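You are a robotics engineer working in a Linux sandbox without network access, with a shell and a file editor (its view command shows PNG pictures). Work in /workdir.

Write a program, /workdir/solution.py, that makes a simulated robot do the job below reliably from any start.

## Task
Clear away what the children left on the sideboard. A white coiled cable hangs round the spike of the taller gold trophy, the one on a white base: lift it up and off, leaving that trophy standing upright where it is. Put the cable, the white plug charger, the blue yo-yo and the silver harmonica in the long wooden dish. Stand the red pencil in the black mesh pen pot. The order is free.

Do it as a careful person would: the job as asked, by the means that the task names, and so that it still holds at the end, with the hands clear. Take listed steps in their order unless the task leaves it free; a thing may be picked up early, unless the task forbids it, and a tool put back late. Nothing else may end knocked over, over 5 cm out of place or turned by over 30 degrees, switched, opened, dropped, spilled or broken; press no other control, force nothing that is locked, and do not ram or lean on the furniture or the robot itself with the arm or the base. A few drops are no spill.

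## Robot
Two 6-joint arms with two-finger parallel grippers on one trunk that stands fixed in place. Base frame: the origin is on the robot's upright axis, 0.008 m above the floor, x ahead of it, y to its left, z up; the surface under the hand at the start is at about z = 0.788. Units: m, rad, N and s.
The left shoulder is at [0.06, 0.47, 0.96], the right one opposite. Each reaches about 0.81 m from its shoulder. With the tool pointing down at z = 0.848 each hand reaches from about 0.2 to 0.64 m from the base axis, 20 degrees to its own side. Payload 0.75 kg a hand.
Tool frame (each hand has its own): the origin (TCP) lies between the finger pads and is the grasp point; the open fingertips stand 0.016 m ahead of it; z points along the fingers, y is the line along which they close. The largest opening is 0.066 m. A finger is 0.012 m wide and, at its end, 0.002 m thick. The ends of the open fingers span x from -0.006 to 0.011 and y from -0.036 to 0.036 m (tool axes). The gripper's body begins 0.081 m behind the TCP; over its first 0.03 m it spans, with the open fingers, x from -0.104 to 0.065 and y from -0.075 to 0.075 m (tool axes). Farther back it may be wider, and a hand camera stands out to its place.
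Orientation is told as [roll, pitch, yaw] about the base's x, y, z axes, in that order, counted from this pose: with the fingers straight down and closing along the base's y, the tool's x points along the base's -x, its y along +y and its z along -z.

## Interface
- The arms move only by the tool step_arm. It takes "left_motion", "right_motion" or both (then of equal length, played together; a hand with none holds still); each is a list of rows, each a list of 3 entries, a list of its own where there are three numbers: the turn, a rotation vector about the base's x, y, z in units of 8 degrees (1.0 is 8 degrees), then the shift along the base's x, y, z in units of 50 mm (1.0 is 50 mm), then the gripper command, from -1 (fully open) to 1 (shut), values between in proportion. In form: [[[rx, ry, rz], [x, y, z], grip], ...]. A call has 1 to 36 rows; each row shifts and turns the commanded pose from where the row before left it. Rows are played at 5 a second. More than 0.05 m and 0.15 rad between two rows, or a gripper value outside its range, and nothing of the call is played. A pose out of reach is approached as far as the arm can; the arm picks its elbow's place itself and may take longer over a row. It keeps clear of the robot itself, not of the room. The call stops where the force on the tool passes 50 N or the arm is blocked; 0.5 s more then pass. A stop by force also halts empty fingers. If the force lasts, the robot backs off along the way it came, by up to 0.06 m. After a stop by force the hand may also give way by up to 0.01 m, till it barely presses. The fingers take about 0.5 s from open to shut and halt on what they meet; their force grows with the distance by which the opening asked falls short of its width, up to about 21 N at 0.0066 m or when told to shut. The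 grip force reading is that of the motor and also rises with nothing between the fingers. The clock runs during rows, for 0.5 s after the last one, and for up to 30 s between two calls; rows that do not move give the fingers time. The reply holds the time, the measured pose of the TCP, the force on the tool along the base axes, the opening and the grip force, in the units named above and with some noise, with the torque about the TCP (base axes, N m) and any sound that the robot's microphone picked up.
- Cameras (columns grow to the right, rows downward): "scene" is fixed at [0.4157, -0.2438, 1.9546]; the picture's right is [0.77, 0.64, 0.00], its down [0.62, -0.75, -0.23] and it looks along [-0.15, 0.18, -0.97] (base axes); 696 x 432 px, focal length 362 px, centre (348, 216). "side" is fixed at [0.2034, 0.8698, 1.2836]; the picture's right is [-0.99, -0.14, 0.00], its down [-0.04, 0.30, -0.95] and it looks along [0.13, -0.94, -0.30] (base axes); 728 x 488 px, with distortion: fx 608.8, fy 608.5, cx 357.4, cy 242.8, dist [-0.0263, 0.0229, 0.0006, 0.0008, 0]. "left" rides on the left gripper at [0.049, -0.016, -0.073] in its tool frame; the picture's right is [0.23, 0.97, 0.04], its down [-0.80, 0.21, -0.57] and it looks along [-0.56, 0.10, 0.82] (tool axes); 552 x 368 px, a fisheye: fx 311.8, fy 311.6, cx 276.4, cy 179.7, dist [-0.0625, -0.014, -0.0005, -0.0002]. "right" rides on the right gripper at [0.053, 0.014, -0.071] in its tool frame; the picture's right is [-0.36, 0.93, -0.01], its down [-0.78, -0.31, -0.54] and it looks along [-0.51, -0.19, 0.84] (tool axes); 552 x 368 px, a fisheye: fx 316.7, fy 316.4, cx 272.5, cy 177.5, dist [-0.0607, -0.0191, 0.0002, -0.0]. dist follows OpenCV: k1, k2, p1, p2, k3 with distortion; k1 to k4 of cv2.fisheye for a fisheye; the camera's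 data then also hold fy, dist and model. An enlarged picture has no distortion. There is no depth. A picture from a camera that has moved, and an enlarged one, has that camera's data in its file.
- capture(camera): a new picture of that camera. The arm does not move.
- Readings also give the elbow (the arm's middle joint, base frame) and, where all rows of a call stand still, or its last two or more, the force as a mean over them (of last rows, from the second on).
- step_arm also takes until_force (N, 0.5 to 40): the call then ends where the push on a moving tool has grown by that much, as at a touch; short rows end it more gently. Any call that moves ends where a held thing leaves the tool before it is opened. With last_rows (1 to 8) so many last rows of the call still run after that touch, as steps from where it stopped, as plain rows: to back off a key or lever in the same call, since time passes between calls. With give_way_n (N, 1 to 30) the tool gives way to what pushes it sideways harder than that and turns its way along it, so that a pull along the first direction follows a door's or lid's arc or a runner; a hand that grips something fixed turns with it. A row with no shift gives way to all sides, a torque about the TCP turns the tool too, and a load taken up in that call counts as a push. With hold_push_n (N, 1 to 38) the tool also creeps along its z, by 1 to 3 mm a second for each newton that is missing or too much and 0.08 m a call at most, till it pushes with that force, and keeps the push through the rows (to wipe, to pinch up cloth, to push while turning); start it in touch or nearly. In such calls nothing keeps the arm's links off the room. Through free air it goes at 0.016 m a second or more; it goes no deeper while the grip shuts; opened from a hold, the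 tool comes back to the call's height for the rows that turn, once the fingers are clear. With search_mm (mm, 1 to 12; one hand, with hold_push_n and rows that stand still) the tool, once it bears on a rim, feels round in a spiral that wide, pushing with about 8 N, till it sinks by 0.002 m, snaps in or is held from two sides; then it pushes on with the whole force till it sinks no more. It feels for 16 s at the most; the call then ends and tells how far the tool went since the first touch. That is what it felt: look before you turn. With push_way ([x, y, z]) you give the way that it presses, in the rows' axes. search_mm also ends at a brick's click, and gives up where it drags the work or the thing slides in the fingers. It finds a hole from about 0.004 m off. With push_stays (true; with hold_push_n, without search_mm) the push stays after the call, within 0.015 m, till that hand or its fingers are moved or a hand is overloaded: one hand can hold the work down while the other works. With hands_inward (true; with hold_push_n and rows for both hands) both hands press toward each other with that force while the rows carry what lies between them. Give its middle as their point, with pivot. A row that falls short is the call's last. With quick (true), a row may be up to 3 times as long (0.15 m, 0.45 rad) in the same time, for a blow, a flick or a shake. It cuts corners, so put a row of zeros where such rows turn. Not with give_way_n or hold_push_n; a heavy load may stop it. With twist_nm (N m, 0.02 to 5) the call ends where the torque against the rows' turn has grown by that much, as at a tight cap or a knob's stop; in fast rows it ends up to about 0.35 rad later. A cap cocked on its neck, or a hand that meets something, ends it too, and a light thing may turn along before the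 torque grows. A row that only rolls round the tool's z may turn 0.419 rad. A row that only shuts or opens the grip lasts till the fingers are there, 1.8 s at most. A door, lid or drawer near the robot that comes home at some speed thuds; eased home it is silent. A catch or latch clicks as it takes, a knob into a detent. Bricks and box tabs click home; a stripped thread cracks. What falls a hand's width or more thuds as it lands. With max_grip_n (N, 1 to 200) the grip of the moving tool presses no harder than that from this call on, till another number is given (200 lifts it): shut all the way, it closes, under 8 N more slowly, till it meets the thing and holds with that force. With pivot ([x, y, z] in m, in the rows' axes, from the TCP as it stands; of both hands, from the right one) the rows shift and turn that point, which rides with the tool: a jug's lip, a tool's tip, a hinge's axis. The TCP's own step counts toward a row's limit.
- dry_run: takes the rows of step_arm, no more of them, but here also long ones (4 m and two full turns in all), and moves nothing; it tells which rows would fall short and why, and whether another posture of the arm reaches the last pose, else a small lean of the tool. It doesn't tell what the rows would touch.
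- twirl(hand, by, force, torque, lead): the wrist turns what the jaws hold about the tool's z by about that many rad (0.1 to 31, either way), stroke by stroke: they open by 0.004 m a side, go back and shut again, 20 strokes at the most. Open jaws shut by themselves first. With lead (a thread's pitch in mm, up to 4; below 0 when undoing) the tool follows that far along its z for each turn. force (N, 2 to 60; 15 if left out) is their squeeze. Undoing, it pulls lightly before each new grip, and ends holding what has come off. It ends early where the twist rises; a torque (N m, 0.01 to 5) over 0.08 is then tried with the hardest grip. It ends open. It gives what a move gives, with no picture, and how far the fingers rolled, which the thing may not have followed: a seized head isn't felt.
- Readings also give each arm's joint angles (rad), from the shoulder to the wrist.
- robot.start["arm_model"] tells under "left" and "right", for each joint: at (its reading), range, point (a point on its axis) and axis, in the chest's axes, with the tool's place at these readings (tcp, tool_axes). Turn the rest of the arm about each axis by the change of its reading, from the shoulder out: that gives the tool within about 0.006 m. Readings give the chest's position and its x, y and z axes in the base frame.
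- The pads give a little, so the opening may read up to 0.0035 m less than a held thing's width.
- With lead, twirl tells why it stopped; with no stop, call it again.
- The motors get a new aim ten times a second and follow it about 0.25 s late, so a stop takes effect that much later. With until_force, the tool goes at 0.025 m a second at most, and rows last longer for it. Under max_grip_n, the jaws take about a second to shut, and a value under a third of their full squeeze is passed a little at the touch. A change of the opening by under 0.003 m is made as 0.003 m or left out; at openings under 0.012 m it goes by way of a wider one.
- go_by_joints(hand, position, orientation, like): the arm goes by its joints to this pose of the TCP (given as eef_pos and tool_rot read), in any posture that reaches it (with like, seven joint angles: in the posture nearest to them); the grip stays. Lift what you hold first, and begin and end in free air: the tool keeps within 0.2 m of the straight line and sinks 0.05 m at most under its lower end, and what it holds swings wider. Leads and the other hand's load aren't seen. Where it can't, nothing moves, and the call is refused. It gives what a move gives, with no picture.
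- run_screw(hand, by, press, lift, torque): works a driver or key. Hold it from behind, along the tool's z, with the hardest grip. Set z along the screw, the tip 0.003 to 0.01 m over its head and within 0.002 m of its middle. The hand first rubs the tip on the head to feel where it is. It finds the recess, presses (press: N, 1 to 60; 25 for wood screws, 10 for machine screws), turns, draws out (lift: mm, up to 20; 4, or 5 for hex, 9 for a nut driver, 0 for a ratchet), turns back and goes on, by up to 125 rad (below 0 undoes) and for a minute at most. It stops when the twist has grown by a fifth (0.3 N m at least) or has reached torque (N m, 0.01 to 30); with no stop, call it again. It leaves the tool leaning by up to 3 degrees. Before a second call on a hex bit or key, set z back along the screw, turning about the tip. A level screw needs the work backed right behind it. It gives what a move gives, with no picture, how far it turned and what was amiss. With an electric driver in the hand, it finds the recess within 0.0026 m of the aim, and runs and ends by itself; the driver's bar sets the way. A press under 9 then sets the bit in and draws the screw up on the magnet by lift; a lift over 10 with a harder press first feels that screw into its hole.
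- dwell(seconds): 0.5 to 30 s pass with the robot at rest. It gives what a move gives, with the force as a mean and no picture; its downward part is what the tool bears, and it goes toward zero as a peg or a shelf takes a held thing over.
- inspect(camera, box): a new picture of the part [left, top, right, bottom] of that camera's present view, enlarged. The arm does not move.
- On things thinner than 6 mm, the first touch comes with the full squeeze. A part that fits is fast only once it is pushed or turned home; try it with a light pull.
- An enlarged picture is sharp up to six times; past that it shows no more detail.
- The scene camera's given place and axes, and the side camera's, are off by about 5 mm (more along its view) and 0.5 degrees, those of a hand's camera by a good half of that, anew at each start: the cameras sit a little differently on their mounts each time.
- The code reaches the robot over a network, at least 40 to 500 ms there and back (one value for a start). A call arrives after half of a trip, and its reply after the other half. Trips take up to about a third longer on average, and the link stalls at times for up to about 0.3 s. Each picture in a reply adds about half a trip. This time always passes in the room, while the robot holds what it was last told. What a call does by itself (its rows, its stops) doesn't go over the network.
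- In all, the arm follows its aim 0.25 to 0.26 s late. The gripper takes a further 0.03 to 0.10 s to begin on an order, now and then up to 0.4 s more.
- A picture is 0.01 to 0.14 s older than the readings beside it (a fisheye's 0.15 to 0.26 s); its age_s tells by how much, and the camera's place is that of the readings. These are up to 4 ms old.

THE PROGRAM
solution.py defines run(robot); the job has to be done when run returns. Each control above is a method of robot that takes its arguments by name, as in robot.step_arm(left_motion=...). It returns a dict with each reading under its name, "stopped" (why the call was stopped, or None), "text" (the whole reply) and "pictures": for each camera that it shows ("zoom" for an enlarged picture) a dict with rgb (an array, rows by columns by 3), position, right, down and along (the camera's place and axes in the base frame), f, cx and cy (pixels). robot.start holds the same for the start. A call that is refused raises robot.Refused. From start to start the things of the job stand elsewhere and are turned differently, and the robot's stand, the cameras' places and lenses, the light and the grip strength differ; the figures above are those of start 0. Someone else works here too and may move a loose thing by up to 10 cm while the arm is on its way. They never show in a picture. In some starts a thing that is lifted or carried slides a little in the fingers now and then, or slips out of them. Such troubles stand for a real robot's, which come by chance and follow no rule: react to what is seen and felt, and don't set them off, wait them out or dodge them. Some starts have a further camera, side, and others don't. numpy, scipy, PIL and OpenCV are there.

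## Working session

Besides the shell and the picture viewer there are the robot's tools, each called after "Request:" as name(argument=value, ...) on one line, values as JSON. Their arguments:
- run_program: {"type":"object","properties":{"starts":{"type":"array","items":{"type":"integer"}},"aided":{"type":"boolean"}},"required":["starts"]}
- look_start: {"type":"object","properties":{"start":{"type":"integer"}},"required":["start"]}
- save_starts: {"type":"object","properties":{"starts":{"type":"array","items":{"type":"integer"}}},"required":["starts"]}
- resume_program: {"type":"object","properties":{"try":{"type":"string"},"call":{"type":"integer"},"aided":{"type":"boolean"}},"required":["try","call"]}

Start 0 reads:
t: 0.0
left_eef_pos: [0.2738, 0.0986, 1.1254]
left_tool_rot: [0.012, 0.007, 0.0]
left_wrist_force: [-0.1, 0.8, -1.1]
left_ft_torque: [-0.05, 0.02, 0.0]
left_gripper_width: 0.0659
left_grasp_force: 0.0
left_joint angles: [1.049, 0.307, 0.0, 0.934, 0.0, 1.915, 1.047]
left_elbow: [0.1338, 0.3421, 1.2281]
right_eef_pos: [0.2928, -0.2, 1.1262]
right_tool_rot: [-0.009, 0.007, 0.002]
right_wrist_force: [0.9, 0.3, 0.2]
right_ft_torque: [-0.03, 0.02, -0.01]
right_gripper_width: 0.0659
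right_grasp_force: 0.1
right_joint angles: [0.86, 0.023, 0.0, 1.321, 0.0, 1.81, 0.859]
right_elbow: [0.103, -0.4199, 1.259]
chest position: [0.0, -0.0001, 0.96]
chest axes: [[1.0, 0.0, 0.0], [0.0, 1.0, 0.0], [0.0, 0.0, 1.0]]
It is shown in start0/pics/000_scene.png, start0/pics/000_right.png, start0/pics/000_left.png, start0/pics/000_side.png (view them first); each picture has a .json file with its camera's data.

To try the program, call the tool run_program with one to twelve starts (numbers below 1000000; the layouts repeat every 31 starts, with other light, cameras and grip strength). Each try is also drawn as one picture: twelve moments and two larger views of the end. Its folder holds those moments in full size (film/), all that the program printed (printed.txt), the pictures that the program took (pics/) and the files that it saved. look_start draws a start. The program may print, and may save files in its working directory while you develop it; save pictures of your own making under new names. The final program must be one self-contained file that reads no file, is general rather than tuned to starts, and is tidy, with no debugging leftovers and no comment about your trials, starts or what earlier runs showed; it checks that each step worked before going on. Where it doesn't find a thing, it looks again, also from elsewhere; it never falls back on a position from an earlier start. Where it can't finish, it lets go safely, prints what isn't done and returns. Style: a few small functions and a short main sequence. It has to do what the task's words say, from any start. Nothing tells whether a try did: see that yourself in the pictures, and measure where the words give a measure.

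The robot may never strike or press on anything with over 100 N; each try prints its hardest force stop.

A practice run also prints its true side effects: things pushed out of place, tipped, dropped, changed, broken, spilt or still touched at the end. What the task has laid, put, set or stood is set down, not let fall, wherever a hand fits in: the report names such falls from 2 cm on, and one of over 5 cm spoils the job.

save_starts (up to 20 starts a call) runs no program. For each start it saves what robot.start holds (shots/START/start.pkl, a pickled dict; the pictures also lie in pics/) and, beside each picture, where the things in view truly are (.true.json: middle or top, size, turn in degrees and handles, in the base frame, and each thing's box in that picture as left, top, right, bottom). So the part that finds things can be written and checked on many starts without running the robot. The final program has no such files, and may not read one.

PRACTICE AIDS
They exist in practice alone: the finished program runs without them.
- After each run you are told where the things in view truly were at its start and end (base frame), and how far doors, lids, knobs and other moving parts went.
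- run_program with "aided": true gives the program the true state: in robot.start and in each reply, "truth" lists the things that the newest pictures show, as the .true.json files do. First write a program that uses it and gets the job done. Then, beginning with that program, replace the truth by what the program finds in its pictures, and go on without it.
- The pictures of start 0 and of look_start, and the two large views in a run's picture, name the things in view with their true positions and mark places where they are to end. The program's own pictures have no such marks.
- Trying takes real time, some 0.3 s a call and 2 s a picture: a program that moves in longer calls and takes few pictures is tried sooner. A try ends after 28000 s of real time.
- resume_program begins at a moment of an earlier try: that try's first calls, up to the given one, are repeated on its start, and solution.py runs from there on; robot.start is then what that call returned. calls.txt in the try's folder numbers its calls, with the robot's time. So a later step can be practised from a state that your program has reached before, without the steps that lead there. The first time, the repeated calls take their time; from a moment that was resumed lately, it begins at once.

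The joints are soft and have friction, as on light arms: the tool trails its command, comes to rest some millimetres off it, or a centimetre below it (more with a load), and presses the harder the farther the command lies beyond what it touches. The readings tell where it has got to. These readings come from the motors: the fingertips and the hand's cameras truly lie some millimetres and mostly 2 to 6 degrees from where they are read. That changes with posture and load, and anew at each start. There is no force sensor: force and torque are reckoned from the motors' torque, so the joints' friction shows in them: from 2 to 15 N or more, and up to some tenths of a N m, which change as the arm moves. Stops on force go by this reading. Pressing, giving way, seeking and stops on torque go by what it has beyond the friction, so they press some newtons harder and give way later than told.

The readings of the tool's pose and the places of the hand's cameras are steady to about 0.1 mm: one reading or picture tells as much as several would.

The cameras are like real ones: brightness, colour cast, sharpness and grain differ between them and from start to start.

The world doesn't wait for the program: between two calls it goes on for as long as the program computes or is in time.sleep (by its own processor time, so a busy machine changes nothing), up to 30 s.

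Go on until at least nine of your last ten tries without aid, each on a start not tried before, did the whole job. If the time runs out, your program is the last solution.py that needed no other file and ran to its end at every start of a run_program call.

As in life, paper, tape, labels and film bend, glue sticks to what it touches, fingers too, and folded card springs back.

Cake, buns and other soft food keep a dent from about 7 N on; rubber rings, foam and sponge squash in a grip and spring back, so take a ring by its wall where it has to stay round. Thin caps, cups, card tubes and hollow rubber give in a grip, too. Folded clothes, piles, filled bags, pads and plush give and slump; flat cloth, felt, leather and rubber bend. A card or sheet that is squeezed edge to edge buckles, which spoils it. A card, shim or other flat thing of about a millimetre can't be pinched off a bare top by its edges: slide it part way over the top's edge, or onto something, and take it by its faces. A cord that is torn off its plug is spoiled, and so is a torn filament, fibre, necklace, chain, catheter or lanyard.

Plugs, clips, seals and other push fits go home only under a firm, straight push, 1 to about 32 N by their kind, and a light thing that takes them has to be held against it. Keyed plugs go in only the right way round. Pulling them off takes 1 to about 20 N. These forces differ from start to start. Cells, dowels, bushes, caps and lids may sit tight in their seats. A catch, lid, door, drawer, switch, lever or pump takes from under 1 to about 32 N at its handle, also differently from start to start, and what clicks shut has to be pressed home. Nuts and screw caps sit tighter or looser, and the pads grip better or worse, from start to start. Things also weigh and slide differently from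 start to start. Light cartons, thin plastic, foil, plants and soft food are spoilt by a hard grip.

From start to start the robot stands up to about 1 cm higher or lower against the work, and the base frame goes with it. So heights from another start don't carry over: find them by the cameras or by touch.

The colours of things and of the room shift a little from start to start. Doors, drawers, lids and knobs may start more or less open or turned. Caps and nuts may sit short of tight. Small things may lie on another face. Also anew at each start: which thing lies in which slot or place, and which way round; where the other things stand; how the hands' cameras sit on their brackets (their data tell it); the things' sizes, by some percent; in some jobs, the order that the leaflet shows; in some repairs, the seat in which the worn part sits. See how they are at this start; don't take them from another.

```bash
cd /workdir; ls -laR . | head -50; for f in start0/pics/*.json; do echo $f; cat $f; echo; done; nproc; free -g; python3 -V; pip list 2>/dev/null
```

```text
.:
total 16
drwxr-xr-x  4 agent agent 4096 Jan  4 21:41 .
drwxr-xr-x 22 root  root  4096 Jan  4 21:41 ..
drwxr-xr-x  2 agent agent 4096 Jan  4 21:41 pics
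drwxr-xr-x  3 agent agent 4096 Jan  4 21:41 start0

./pics:
total 8
drwxr-xr-x 2 agent agent 4096 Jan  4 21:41 .
drwxr-xr-x 4 agent agent 4096 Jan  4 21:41 ..

./start0:
total 12
drwxr-xr-x 3 agent agent 4096 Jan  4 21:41 .
drwxr-xr-x 4 agent agent 4096 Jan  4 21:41 ..
drwxr-xr-x 2 agent agent 4096 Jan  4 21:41 pics

./start0/pics:
total 1352
drwxr-xr-x 2 agent agent   4096 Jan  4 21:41 .
drwxr-xr-x 3 agent agent   4096 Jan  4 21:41 ..
-rw-r--r-- 1 agent agent    275 Jan  1  1970 000_left.json
-rw-r--r-- 1 agent agent 259622 Jan  1  1970 000_left.png
-rw-r--r-- 1 agent agent    274 Jan  1  1970 000_right.json
-rw-r--r-- 1 agent agent 247406 Jan  1  1970 000_right.png
-rw-r--r-- 1 agent agent    198 Jan  1  1970 000_scene.json
-rw-r--r-- 1 agent agent 416855 Jan  1  1970 000_scene.png
-rw-r--r-- 1 agent agent    275 Jan  1  1970 000_side.json
-rw-r--r-- 1 agent agent 426068 Jan  1  1970 000_side.png
start0/pics/000_left.json
{"position": [0.2257, 0.083, 1.1976], "right": [-0.2283, 0.9731, -0.0283], "down": [0.7993, 0.204, 0.5652], "along": [0.5558, 0.1064, -0.8245], "f": 311.8, "cx": 276.4, "cy": 179.7, "fy": 311.6, "dist": [-0.0625, -0.014, -0.0005, -0.0002], "model": "fisheye", "age_s": 0.182}
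start0/pics/000_right.json
{"position": [0.241, -0.1845, 1.1963], "right": [0.3616, 0.9323, -0.0006], "down": [0.7844, -0.3039, 0.5407], "along": [0.5039, -0.1961, -0.8412], "f": 316.7, "cx": 272.5, "cy": 177.5, "fy": 316.4, "dist": [-0.0607, -0.0191, 0.0002, -0.0], "model": "fisheye", "age_s": 0.21}
start0/pics/000_scene.json
{"position": [0.4157, -0.2438, 1.9546], "right": [0.7685, 0.6398, 0.0], "down": [0.6223, -0.7475, -0.2324], "along": [-0.1487, 0.1786, -0.9726], "f": 361.8, "cx": 348.0, "cy": 216.0, "age_s": 0.055}
start0/pics/000_side.json
{"position": [0.2034, 0.8698, 1.2836], "right": [-0.99, -0.1413, 0.0], "down": [-0.0422, 0.2955, -0.9544], "along": [0.1349, -0.9448, -0.2985], "f": 608.8, "cx": 357.4, "cy": 242.8, "fy": 608.5, "dist": [-0.0263, 0.0229, 0.0006, 0.0008, 0], "model": "radial", "age_s": 0.037}
2
               total        used        free      shared  buff/cache   available
Mem:               3           0           3           0           0           3
Swap:              0           0           0
Python 3.13.15
```

View /workdir/start0/pics/000_scene.png

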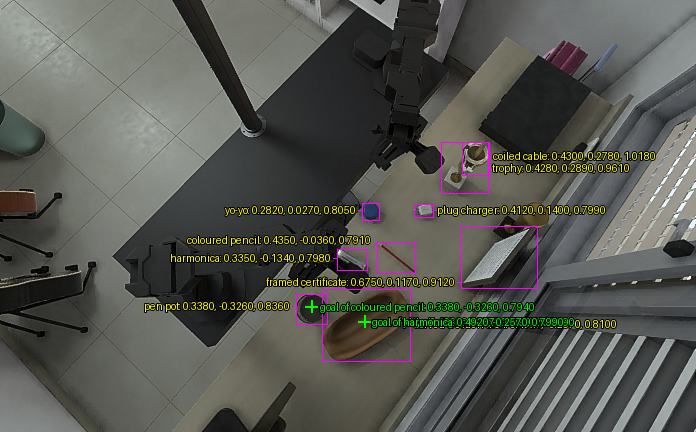

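View /workdir/start0/pics/000_right.png

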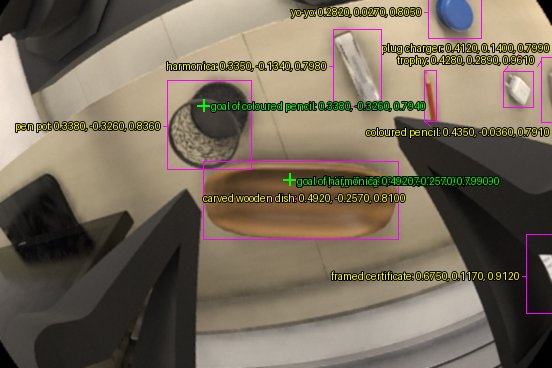

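View /workdir/start0/pics/000_left.png

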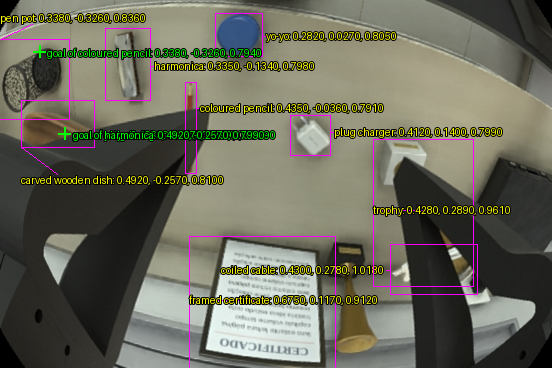

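View /workdir/start0/pics/000_side.png

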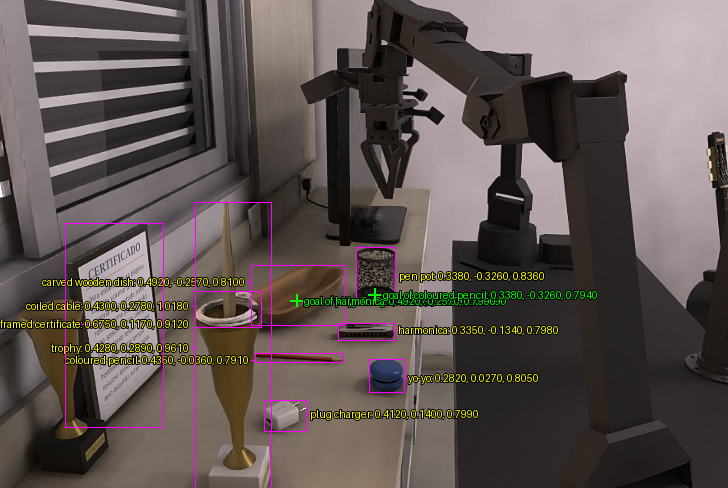

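Request:
save_starts(starts=[0,1,2,3,4,5,6,7,8,9,10,11,12,13,14,15,16,17,18,19])

```text
shots/0: start.pkl, pics/000_scene.true.json, pics/000_right.true.json, pics/000_left.true.json, pics/000_side.true.json
shots/1: start.pkl, pics/000_scene.true.json, pics/000_right.true.json, pics/000_left.true.json, pics/000_side.true.json
shots/2: start.pkl, pics/000_scene.true.json, pics/000_right.true.json, pics/000_left.true.json, pics/000_side.true.json
shots/3: start.pkl, pics/000_scene.true.json, pics/000_right.true.json, pics/000_left.true.json, pics/000_side.true.json
shots/4: start.pkl, pics/000_scene.true.json, pics/000_right.true.json, pics/000_left.true.json, pics/000_side.true.json
shots/5: start.pkl, pics/000_scene.true.json, pics/000_right.true.json, pics/000_left.true.json, pics/000_side.true.json
shots/6: start.pkl, pics/000_scene.true.json, pics/000_right.true.json, pics/000_left.true.json, pics/000_side.true.json
shots/7: start.pkl, pics/000_scene.true.json, pics/000_right.true.json, pics/000_left.true.json, pics/000_side.true.json
shots/8: start.pkl, pics/000_scene.true.json, pics/000_right.true.json, pics/000_left.true.json, pics/000_side.true.json
shots/9: start.pkl, pics/000_scene.true.json, pics/000_right.true.json, pics/000_left.true.json, pics/000_side.true.json
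shots/10: start.pkl, pics/000_scene.true.json, pics/000_right.true.json, pics/000_left.true.json, pics/000_side.true.json
shots/11: start.pkl, pics/000_scene.true.json, pics/000_right.true.json, pics/000_left.true.json, pics/000_side.true.json
shots/12: start.pkl, pics/000_scene.true.json, pics/000_right.true.json, pics/000_left.true.json, pics/000_side.true.json
shots/13: start.pkl, pics/000_scene.true.json, pics/000_right.true.json, pics/000_left.true.json, pics/000_side.true.json
shots/14: start.pkl, pics/000_scene.true.json, pics/000_right.true.json, pics/000_left.true.json, pics/000_side.true.json
shots/15: start.pkl, pics/000_scene.true.json, pics/000_right.true.json, pics/000_left.true.json, pics/000_side.true.json
shots/16: start.pkl, pics/000_scene.true.json, pics/000_right.true.json, pics/000_left.true.json, pics/000_side.true.json
shots/17: start.pkl, pics/000_scene.true.json, pics/000_right.true.json, pics/000_left.true.json, pics/000_side.true.json
shots/18: start.pkl, pics/000_scene.true.json, pics/000_right.true.json, pics/000_left.true.json, pics/000_side.true.json
shots/19: start.pkl, pics/000_scene.true.json, pics/000_right.true.json, pics/000_left.true.json, pics/000_side.true.json
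```

```bash
cd /workdir; ls -R shots | head -40; python3 -c "
import numpy, scipy, cv2, PIL; print(numpy.__version__, scipy.__version__, cv2.__version__, PIL.__version__)"; python3 -m pip list 2>/dev/null; which gcc g++ cc; df -h .
```

```text
shots:
0
1
10
11
12
13
14
15
16
17
18
19
2
3
4
5
6
7
8
9

shots/0:
pics
start.pkl

shots/0/pics:
000_left.json
000_left.png
000_left.true.json
000_right.json
000_right.png
000_right.true.json
000_scene.json
000_scene.png
000_scene.true.json
000_side.json
000_side.png
000_side.true.json

2.3.5 1.16.1 4.12.0 12.3.0
Filesystem      Size  Used Avail Use% Mounted on
/dev/vda        252G  1.4G   80G   2% /which: no gcc in (/usr/local/sbin:/usr/local/bin:/usr/sbin:/usr/bin:/sbin:/bin)
which: no g++ in (/usr/local/sbin:/usr/local/bin:/usr/sbin:/usr/bin:/sbin:/bin)
which: no cc in (/usr/local/sbin:/usr/local/bin:/usr/sbin:/usr/bin:/sbin:/bin)
```

```bash
cd /workdir; cat shots/0/pics/000_scene.true.json; echo; cat shots/0/pics/000_side.true.json; python3 -c "
import pickle
s=pickle.load(open('shots/0/start.pkl','rb'))
for k,v in s.items():
    if k=='pictures':
        for c,p in v.items(): print(c,{a:(b if a!='rgb' else b.shape) for a,b in p.items()})
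    else: print(repr(k),':',v)
"
```

```text
{"time_s": 0.0, "things": [{"name": "coiled cable", "centre": [0.43, 0.278, 1.018], "corners": [[0.45, 0.238, 1.018], [0.444, 0.32, 1.025], [0.396, 0.294, 1.013], [0.432, 0.23, 1.017]], "top_z": 1.025, "box": [462, 142, 489, 175]}, {"name": "carved wooden dish", "centre": [0.492, -0.257, 0.81], "size": [0.277, 0.126, 0.044], "yaw": -109.0, "tilt": 0, "foot_top_z": [0.787, 0.832], "box": [322, 289, 410, 361]}, {"name": "plug charger", "centre": [0.412, 0.14, 0.799], "size": [0.058, 0.034, 0.022], "yaw": -130.0, "tilt": 0, "foot_top_z": [0.787, 0.81], "box": [414, 204, 433, 217]}, {"name": "yo-yo", "centre": [0.282, 0.027, 0.805], "size": [0.053, 0.053, 0.035], "yaw": 94.0, "tilt": 0, "foot_top_z": [0.787, 0.822], "box": [362, 203, 379, 220]}, {"name": "harmonica", "centre": [0.335, -0.134, 0.798], "size": [0.1, 0.028, 0.022], "yaw": -171.0, "tilt": 0, "foot_top_z": [0.787, 0.809], "box": [337, 249, 367, 270]}, {"name": "coloured pencil", "centre": [0.435, -0.036, 0.791], "size": [0.008, 0.007, 0.15], "yaw": -90.0, "tilt": 90, "foot_top_z": [0.787, 0.794], "box": [377, 242, 415, 273]}, {"name": "pen pot", "centre": [0.338, -0.326, 0.836], "size": [0.08, 0.08, 0.098], "yaw": 122.0, "tilt": 0, "foot_top_z": [0.787, 0.885], "box": [296, 294, 327, 324]}, {"name": "trophy", "centre": [0.428, 0.289, 0.961], "size": [0.072, 0.072, 0.346], "yaw": -85.0, "tilt": 0, "foot_top_z": [0.787, 1.134], "box": [441, 142, 488, 193]}, {"name": "framed certificate", "centre": [0.675, 0.117, 0.912], "size": [0.188, 0.043, 0.248], "yaw": -92.0, "tilt": 0, "foot_top_z": [0.787, 1.036], "box": [461, 226, 537, 288]}]}
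{"time_s": 0.0, "things": [{"name": "coiled cable", "centre": [0.43, 0.278, 1.018], "corners": [[0.45, 0.238, 1.018], [0.444, 0.32, 1.025], [0.396, 0.294, 1.013], [0.432, 0.23, 1.017]], "top_z": 1.025, "box": [195, 291, 261, 327]}, {"name": "carved wooden dish", "centre": [0.492, -0.257, 0.81], "size": [0.277, 0.126, 0.044], "yaw": -109.0, "tilt": 0, "foot_top_z": [0.787, 0.832], "box": [251, 265, 345, 325]}, {"name": "plug charger", "centre": [0.412, 0.14, 0.799], "size": [0.058, 0.034, 0.022], "yaw": -130.0, "tilt": 0, "foot_top_z": [0.787, 0.81], "box": [264, 400, 306, 431]}, {"name": "yo-yo", "centre": [0.282, 0.027, 0.805], "size": [0.053, 0.053, 0.035], "yaw": 94.0, "tilt": 0, "foot_top_z": [0.787, 0.822], "box": [369, 359, 404, 392]}, {"name": "harmonica", "centre": [0.335, -0.134, 0.798], "size": [0.1, 0.028, 0.022], "yaw": -171.0, "tilt": 0, "foot_top_z": [0.787, 0.809], "box": [338, 323, 394, 340]}, {"name": "coloured pencil", "centre": [0.435, -0.036, 0.791], "size": [0.008, 0.007, 0.15], "yaw": -90.0, "tilt": 90, "foot_top_z": [0.787, 0.794], "box": [255, 353, 343, 362]}, {"name": "pen pot", "centre": [0.338, -0.326, 0.836], "size": [0.08, 0.08, 0.098], "yaw": 122.0, "tilt": 0, "foot_top_z": [0.787, 0.885], "box": [356, 247, 395, 305]}, {"name": "trophy", "centre": [0.428, 0.289, 0.961], "size": [0.072, 0.072, 0.346], "yaw": -85.0, "tilt": 0, "foot_top_z": [0.787, 1.134], "box": [195, 202, 271, 492]}, {"name": "framed certificate", "centre": [0.675, 0.117, 0.912], "size": [0.188, 0.043, 0.248], "yaw": -92.0, "tilt": 0, "foot_top_z": [0.787, 1.036], "box": [65, 223, 163, 427]}]}'stopped' : None
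'text' : t: 0.0
left_eef_pos: [0.2738, 0.0986, 1.1254]
left_tool_rot: [0.012, 0.007, 0.0]
left_wrist_force: [-0.1, 0.8, -1.1]
left_ft_torque: [-0.05, 0.02, 0.0]
left_gripper_width: 0.0659
left_grasp_force: 0.0
left_joint angles: [1.049, 0.307, 0.0, 0.934, 0.0, 1.915, 1.047]
left_elbow: [0.1338, 0.3421, 1.2281]
right_eef_pos: [0.2928, -0.2, 1.1262]
right_tool_rot: [-0.009, 0.007, 0.002]
right_wrist_force: [0.9, 0.3, 0.2]
right_ft_torque: [-0.03, 0.02, -0.01]
right_gripper_width: 0.0659
right_grasp_force: 0.1
right_joint angles: [0.86, 0.023, 0.0, 1.321, 0.0, 1.81, 0.859]
right_elbow: [0.103, -0.4199, 1.259]
chest position: [0.0, -0.0001, 0.96]
chest axes: [[1.0, 0.0, 0.0], [0.0, 1.0, 0.0], [0.0, 0.0, 1.0]]
't' : 0.0
'left_eef_pos' : [0.2738, 0.0986, 1.1254]
'left_tool_rot' : [0.012, 0.007, 0.0]
'left_wrist_force' : [-0.1, 0.8, -1.1]
'left_ft_torque' : [-0.05, 0.02, 0.0]
'left_gripper_width' : 0.0659
'left_grasp_force' : 0.0
'left_joint angles' : [1.049, 0.307, 0.0, 0.934, 0.0, 1.915, 1.047]
'left_elbow' : [0.1338, 0.3421, 1.2281]
'right_eef_pos' : [0.2928, -0.2, 1.1262]
'right_tool_rot' : [-0.009, 0.007, 0.002]
'right_wrist_force' : [0.9, 0.3, 0.2]
'right_ft_torque' : [-0.03, 0.02, -0.01]
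'right_gripper_width' : 0.0659
'right_grasp_force' : 0.1
'right_joint angles' : [0.86, 0.023, 0.0, 1.321, 0.0, 1.81, 0.859]
'right_elbow' : [0.103, -0.4199, 1.259]
'chest position' : [0.0, -0.0001, 0.96]
'chest axes' : [[1.0, 0.0, 0.0], [0.0, 1.0, 0.0], [0.0, 0.0, 1.0]]
scene {'position': array([ 0.4157, -0.2438,  1.9546]), 'right': array([0.7685, 0.6398, 0.    ]), 'down': array([ 0.6223, -0.7475, -0.2324]), 'along': array([-0.1487,  0.1786, -0.9726]), 'f': 361.8, 'cx': 348.0, 'cy': 216.0, 'age_s': 0.055, 'rgb': (432, 696, 3)}
right {'position': array([ 0.241 , -0.1845,  1.1963]), 'right': array([ 3.616e-01,  9.323e-01, -6.000e-04]), 'down': array([ 0.7844, -0.3039,  0.5407]), 'along': array([ 0.5039, -0.1961, -0.8412]), 'f': 316.7, 'cx': 272.5, 'cy': 177.5, 'fy': 316.4, 'dist': array([-0.0607, -0.0191,  0.0002, -0.    ]), 'model': 'fisheye', 'age_s': 0.21, 'rgb': (368, 552, 3)}
left {'position': array([0.2257, 0.083 , 1.1976]), 'right': array([-0.2283,  0.9731, -0.0283]), 'down': array([0.7993, 0.204 , 0.5652]), 'along': array([ 0.5558,  0.1064, -0.8245]), 'f': 311.8, 'cx': 276.4, 'cy': 179.7, 'fy': 311.6, 'dist': array([-0.0625, -0.014 , -0.0005, -0.0002]), 'model': 'fisheye', 'age_s': 0.182, 'rgb': (368, 552, 3)}
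side {'position': array([0.2034, 0.8698, 1.2836]), 'right': array([-0.99  , -0.1413,  0.    ]), 'down': array([-0.0422,  0.2955, -0.9544]), 'along': array([ 0.1349, -0.9448, -0.2985]), 'f': 608.8, 'cx': 357.4, 'cy': 242.8, 'fy': 608.5, 'dist': array([-0.0263,  0.0229,  0.0006,  0.0008,  0.    ]), 'model': 'radial', 'age_s': 0.037, 'rgb': (488, 728, 3)}
'arm_model' : {'left': {'at': [1.04877, 0.307, 0.0, 0.93393, 0.0, 1.91498, 1.04737], 'range': [[-3.05433, 3.05433], [-1.81514, 1.22173], [0.0, 0.0], [0.03491, 3.10669], [-3.05433, 3.05433], [-1.8326, 2.19911], [-3.05433, 3.05433]], 'point': [[0.06, 0.47, -0.048], [0.06, 0.47, 0.0], [0.06, 0.47, 0.0], [0.1335, 0.3422, 0.268], [0.2279, 0.1782, 0.3328], [0.275, 0.0962, 0.3652], [0.2743, 0.0975, 0.2604]], 'axis': [[0.0, 0.0, -1.0], [0.8668, 0.4987, 0.0], [0.0, 0.0, 0.0], [0.8668, 0.4987, 0.0], [-0.4718, 0.8201, -0.3239], [0.8668, 0.4986, -0.0001], [0.0071, -0.0123, 0.9999]], 'slides': [False, False, False, False, False, False, False], 'tcp': [0.2737, 0.0987, 0.1654], 'tool_axes': [[-1.0, 0.0005, 0.0064], [0.0006, 0.9999, 0.0123], [-0.0063, 0.0123, -0.9999]]}, 'right': {'at': [0.85957, 0.02321, 0.0, 1.32087, 0.0, 1.80973, 0.85783], 'range': [[-3.05433, 3.05433], [-1.81514, 1.22173], [0.0, 0.0], [0.03491, 3.10669], [-3.05433, 3.05433], [-1.8326, 2.19911], [-3.05433, 3.05433]], 'point': [[0.06, -0.47, -0.0481], [0.06, -0.47, 0.0], [0.06, -0.47, 0.0], [0.1034, -0.4196, 0.2985], [0.2306, -0.272, 0.3435], [0.2942, -0.1981, 0.366], [0.2934, -0.1991, 0.2612]], 'axis': [[0.0, 0.0, 1.0], [-0.7576, 0.6527, 0.0], [0.0, 0.0, 0.0], [-0.7576, 0.6527, 0.0], [0.636, 0.7382, 0.2248], [-0.7576, 0.6527, 0.0], [-0.008, -0.0093, -0.9999]], 'slides': [False, False, False, False, False, False, False], 'tcp': [0.2927, -0.2, 0.1662], 'tool_axes': [[-1.0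, -0.001, 0.0072], [-0.001, 1.0, -0.0093], [-0.0072, -0.0093, -0.9999]]}}
```

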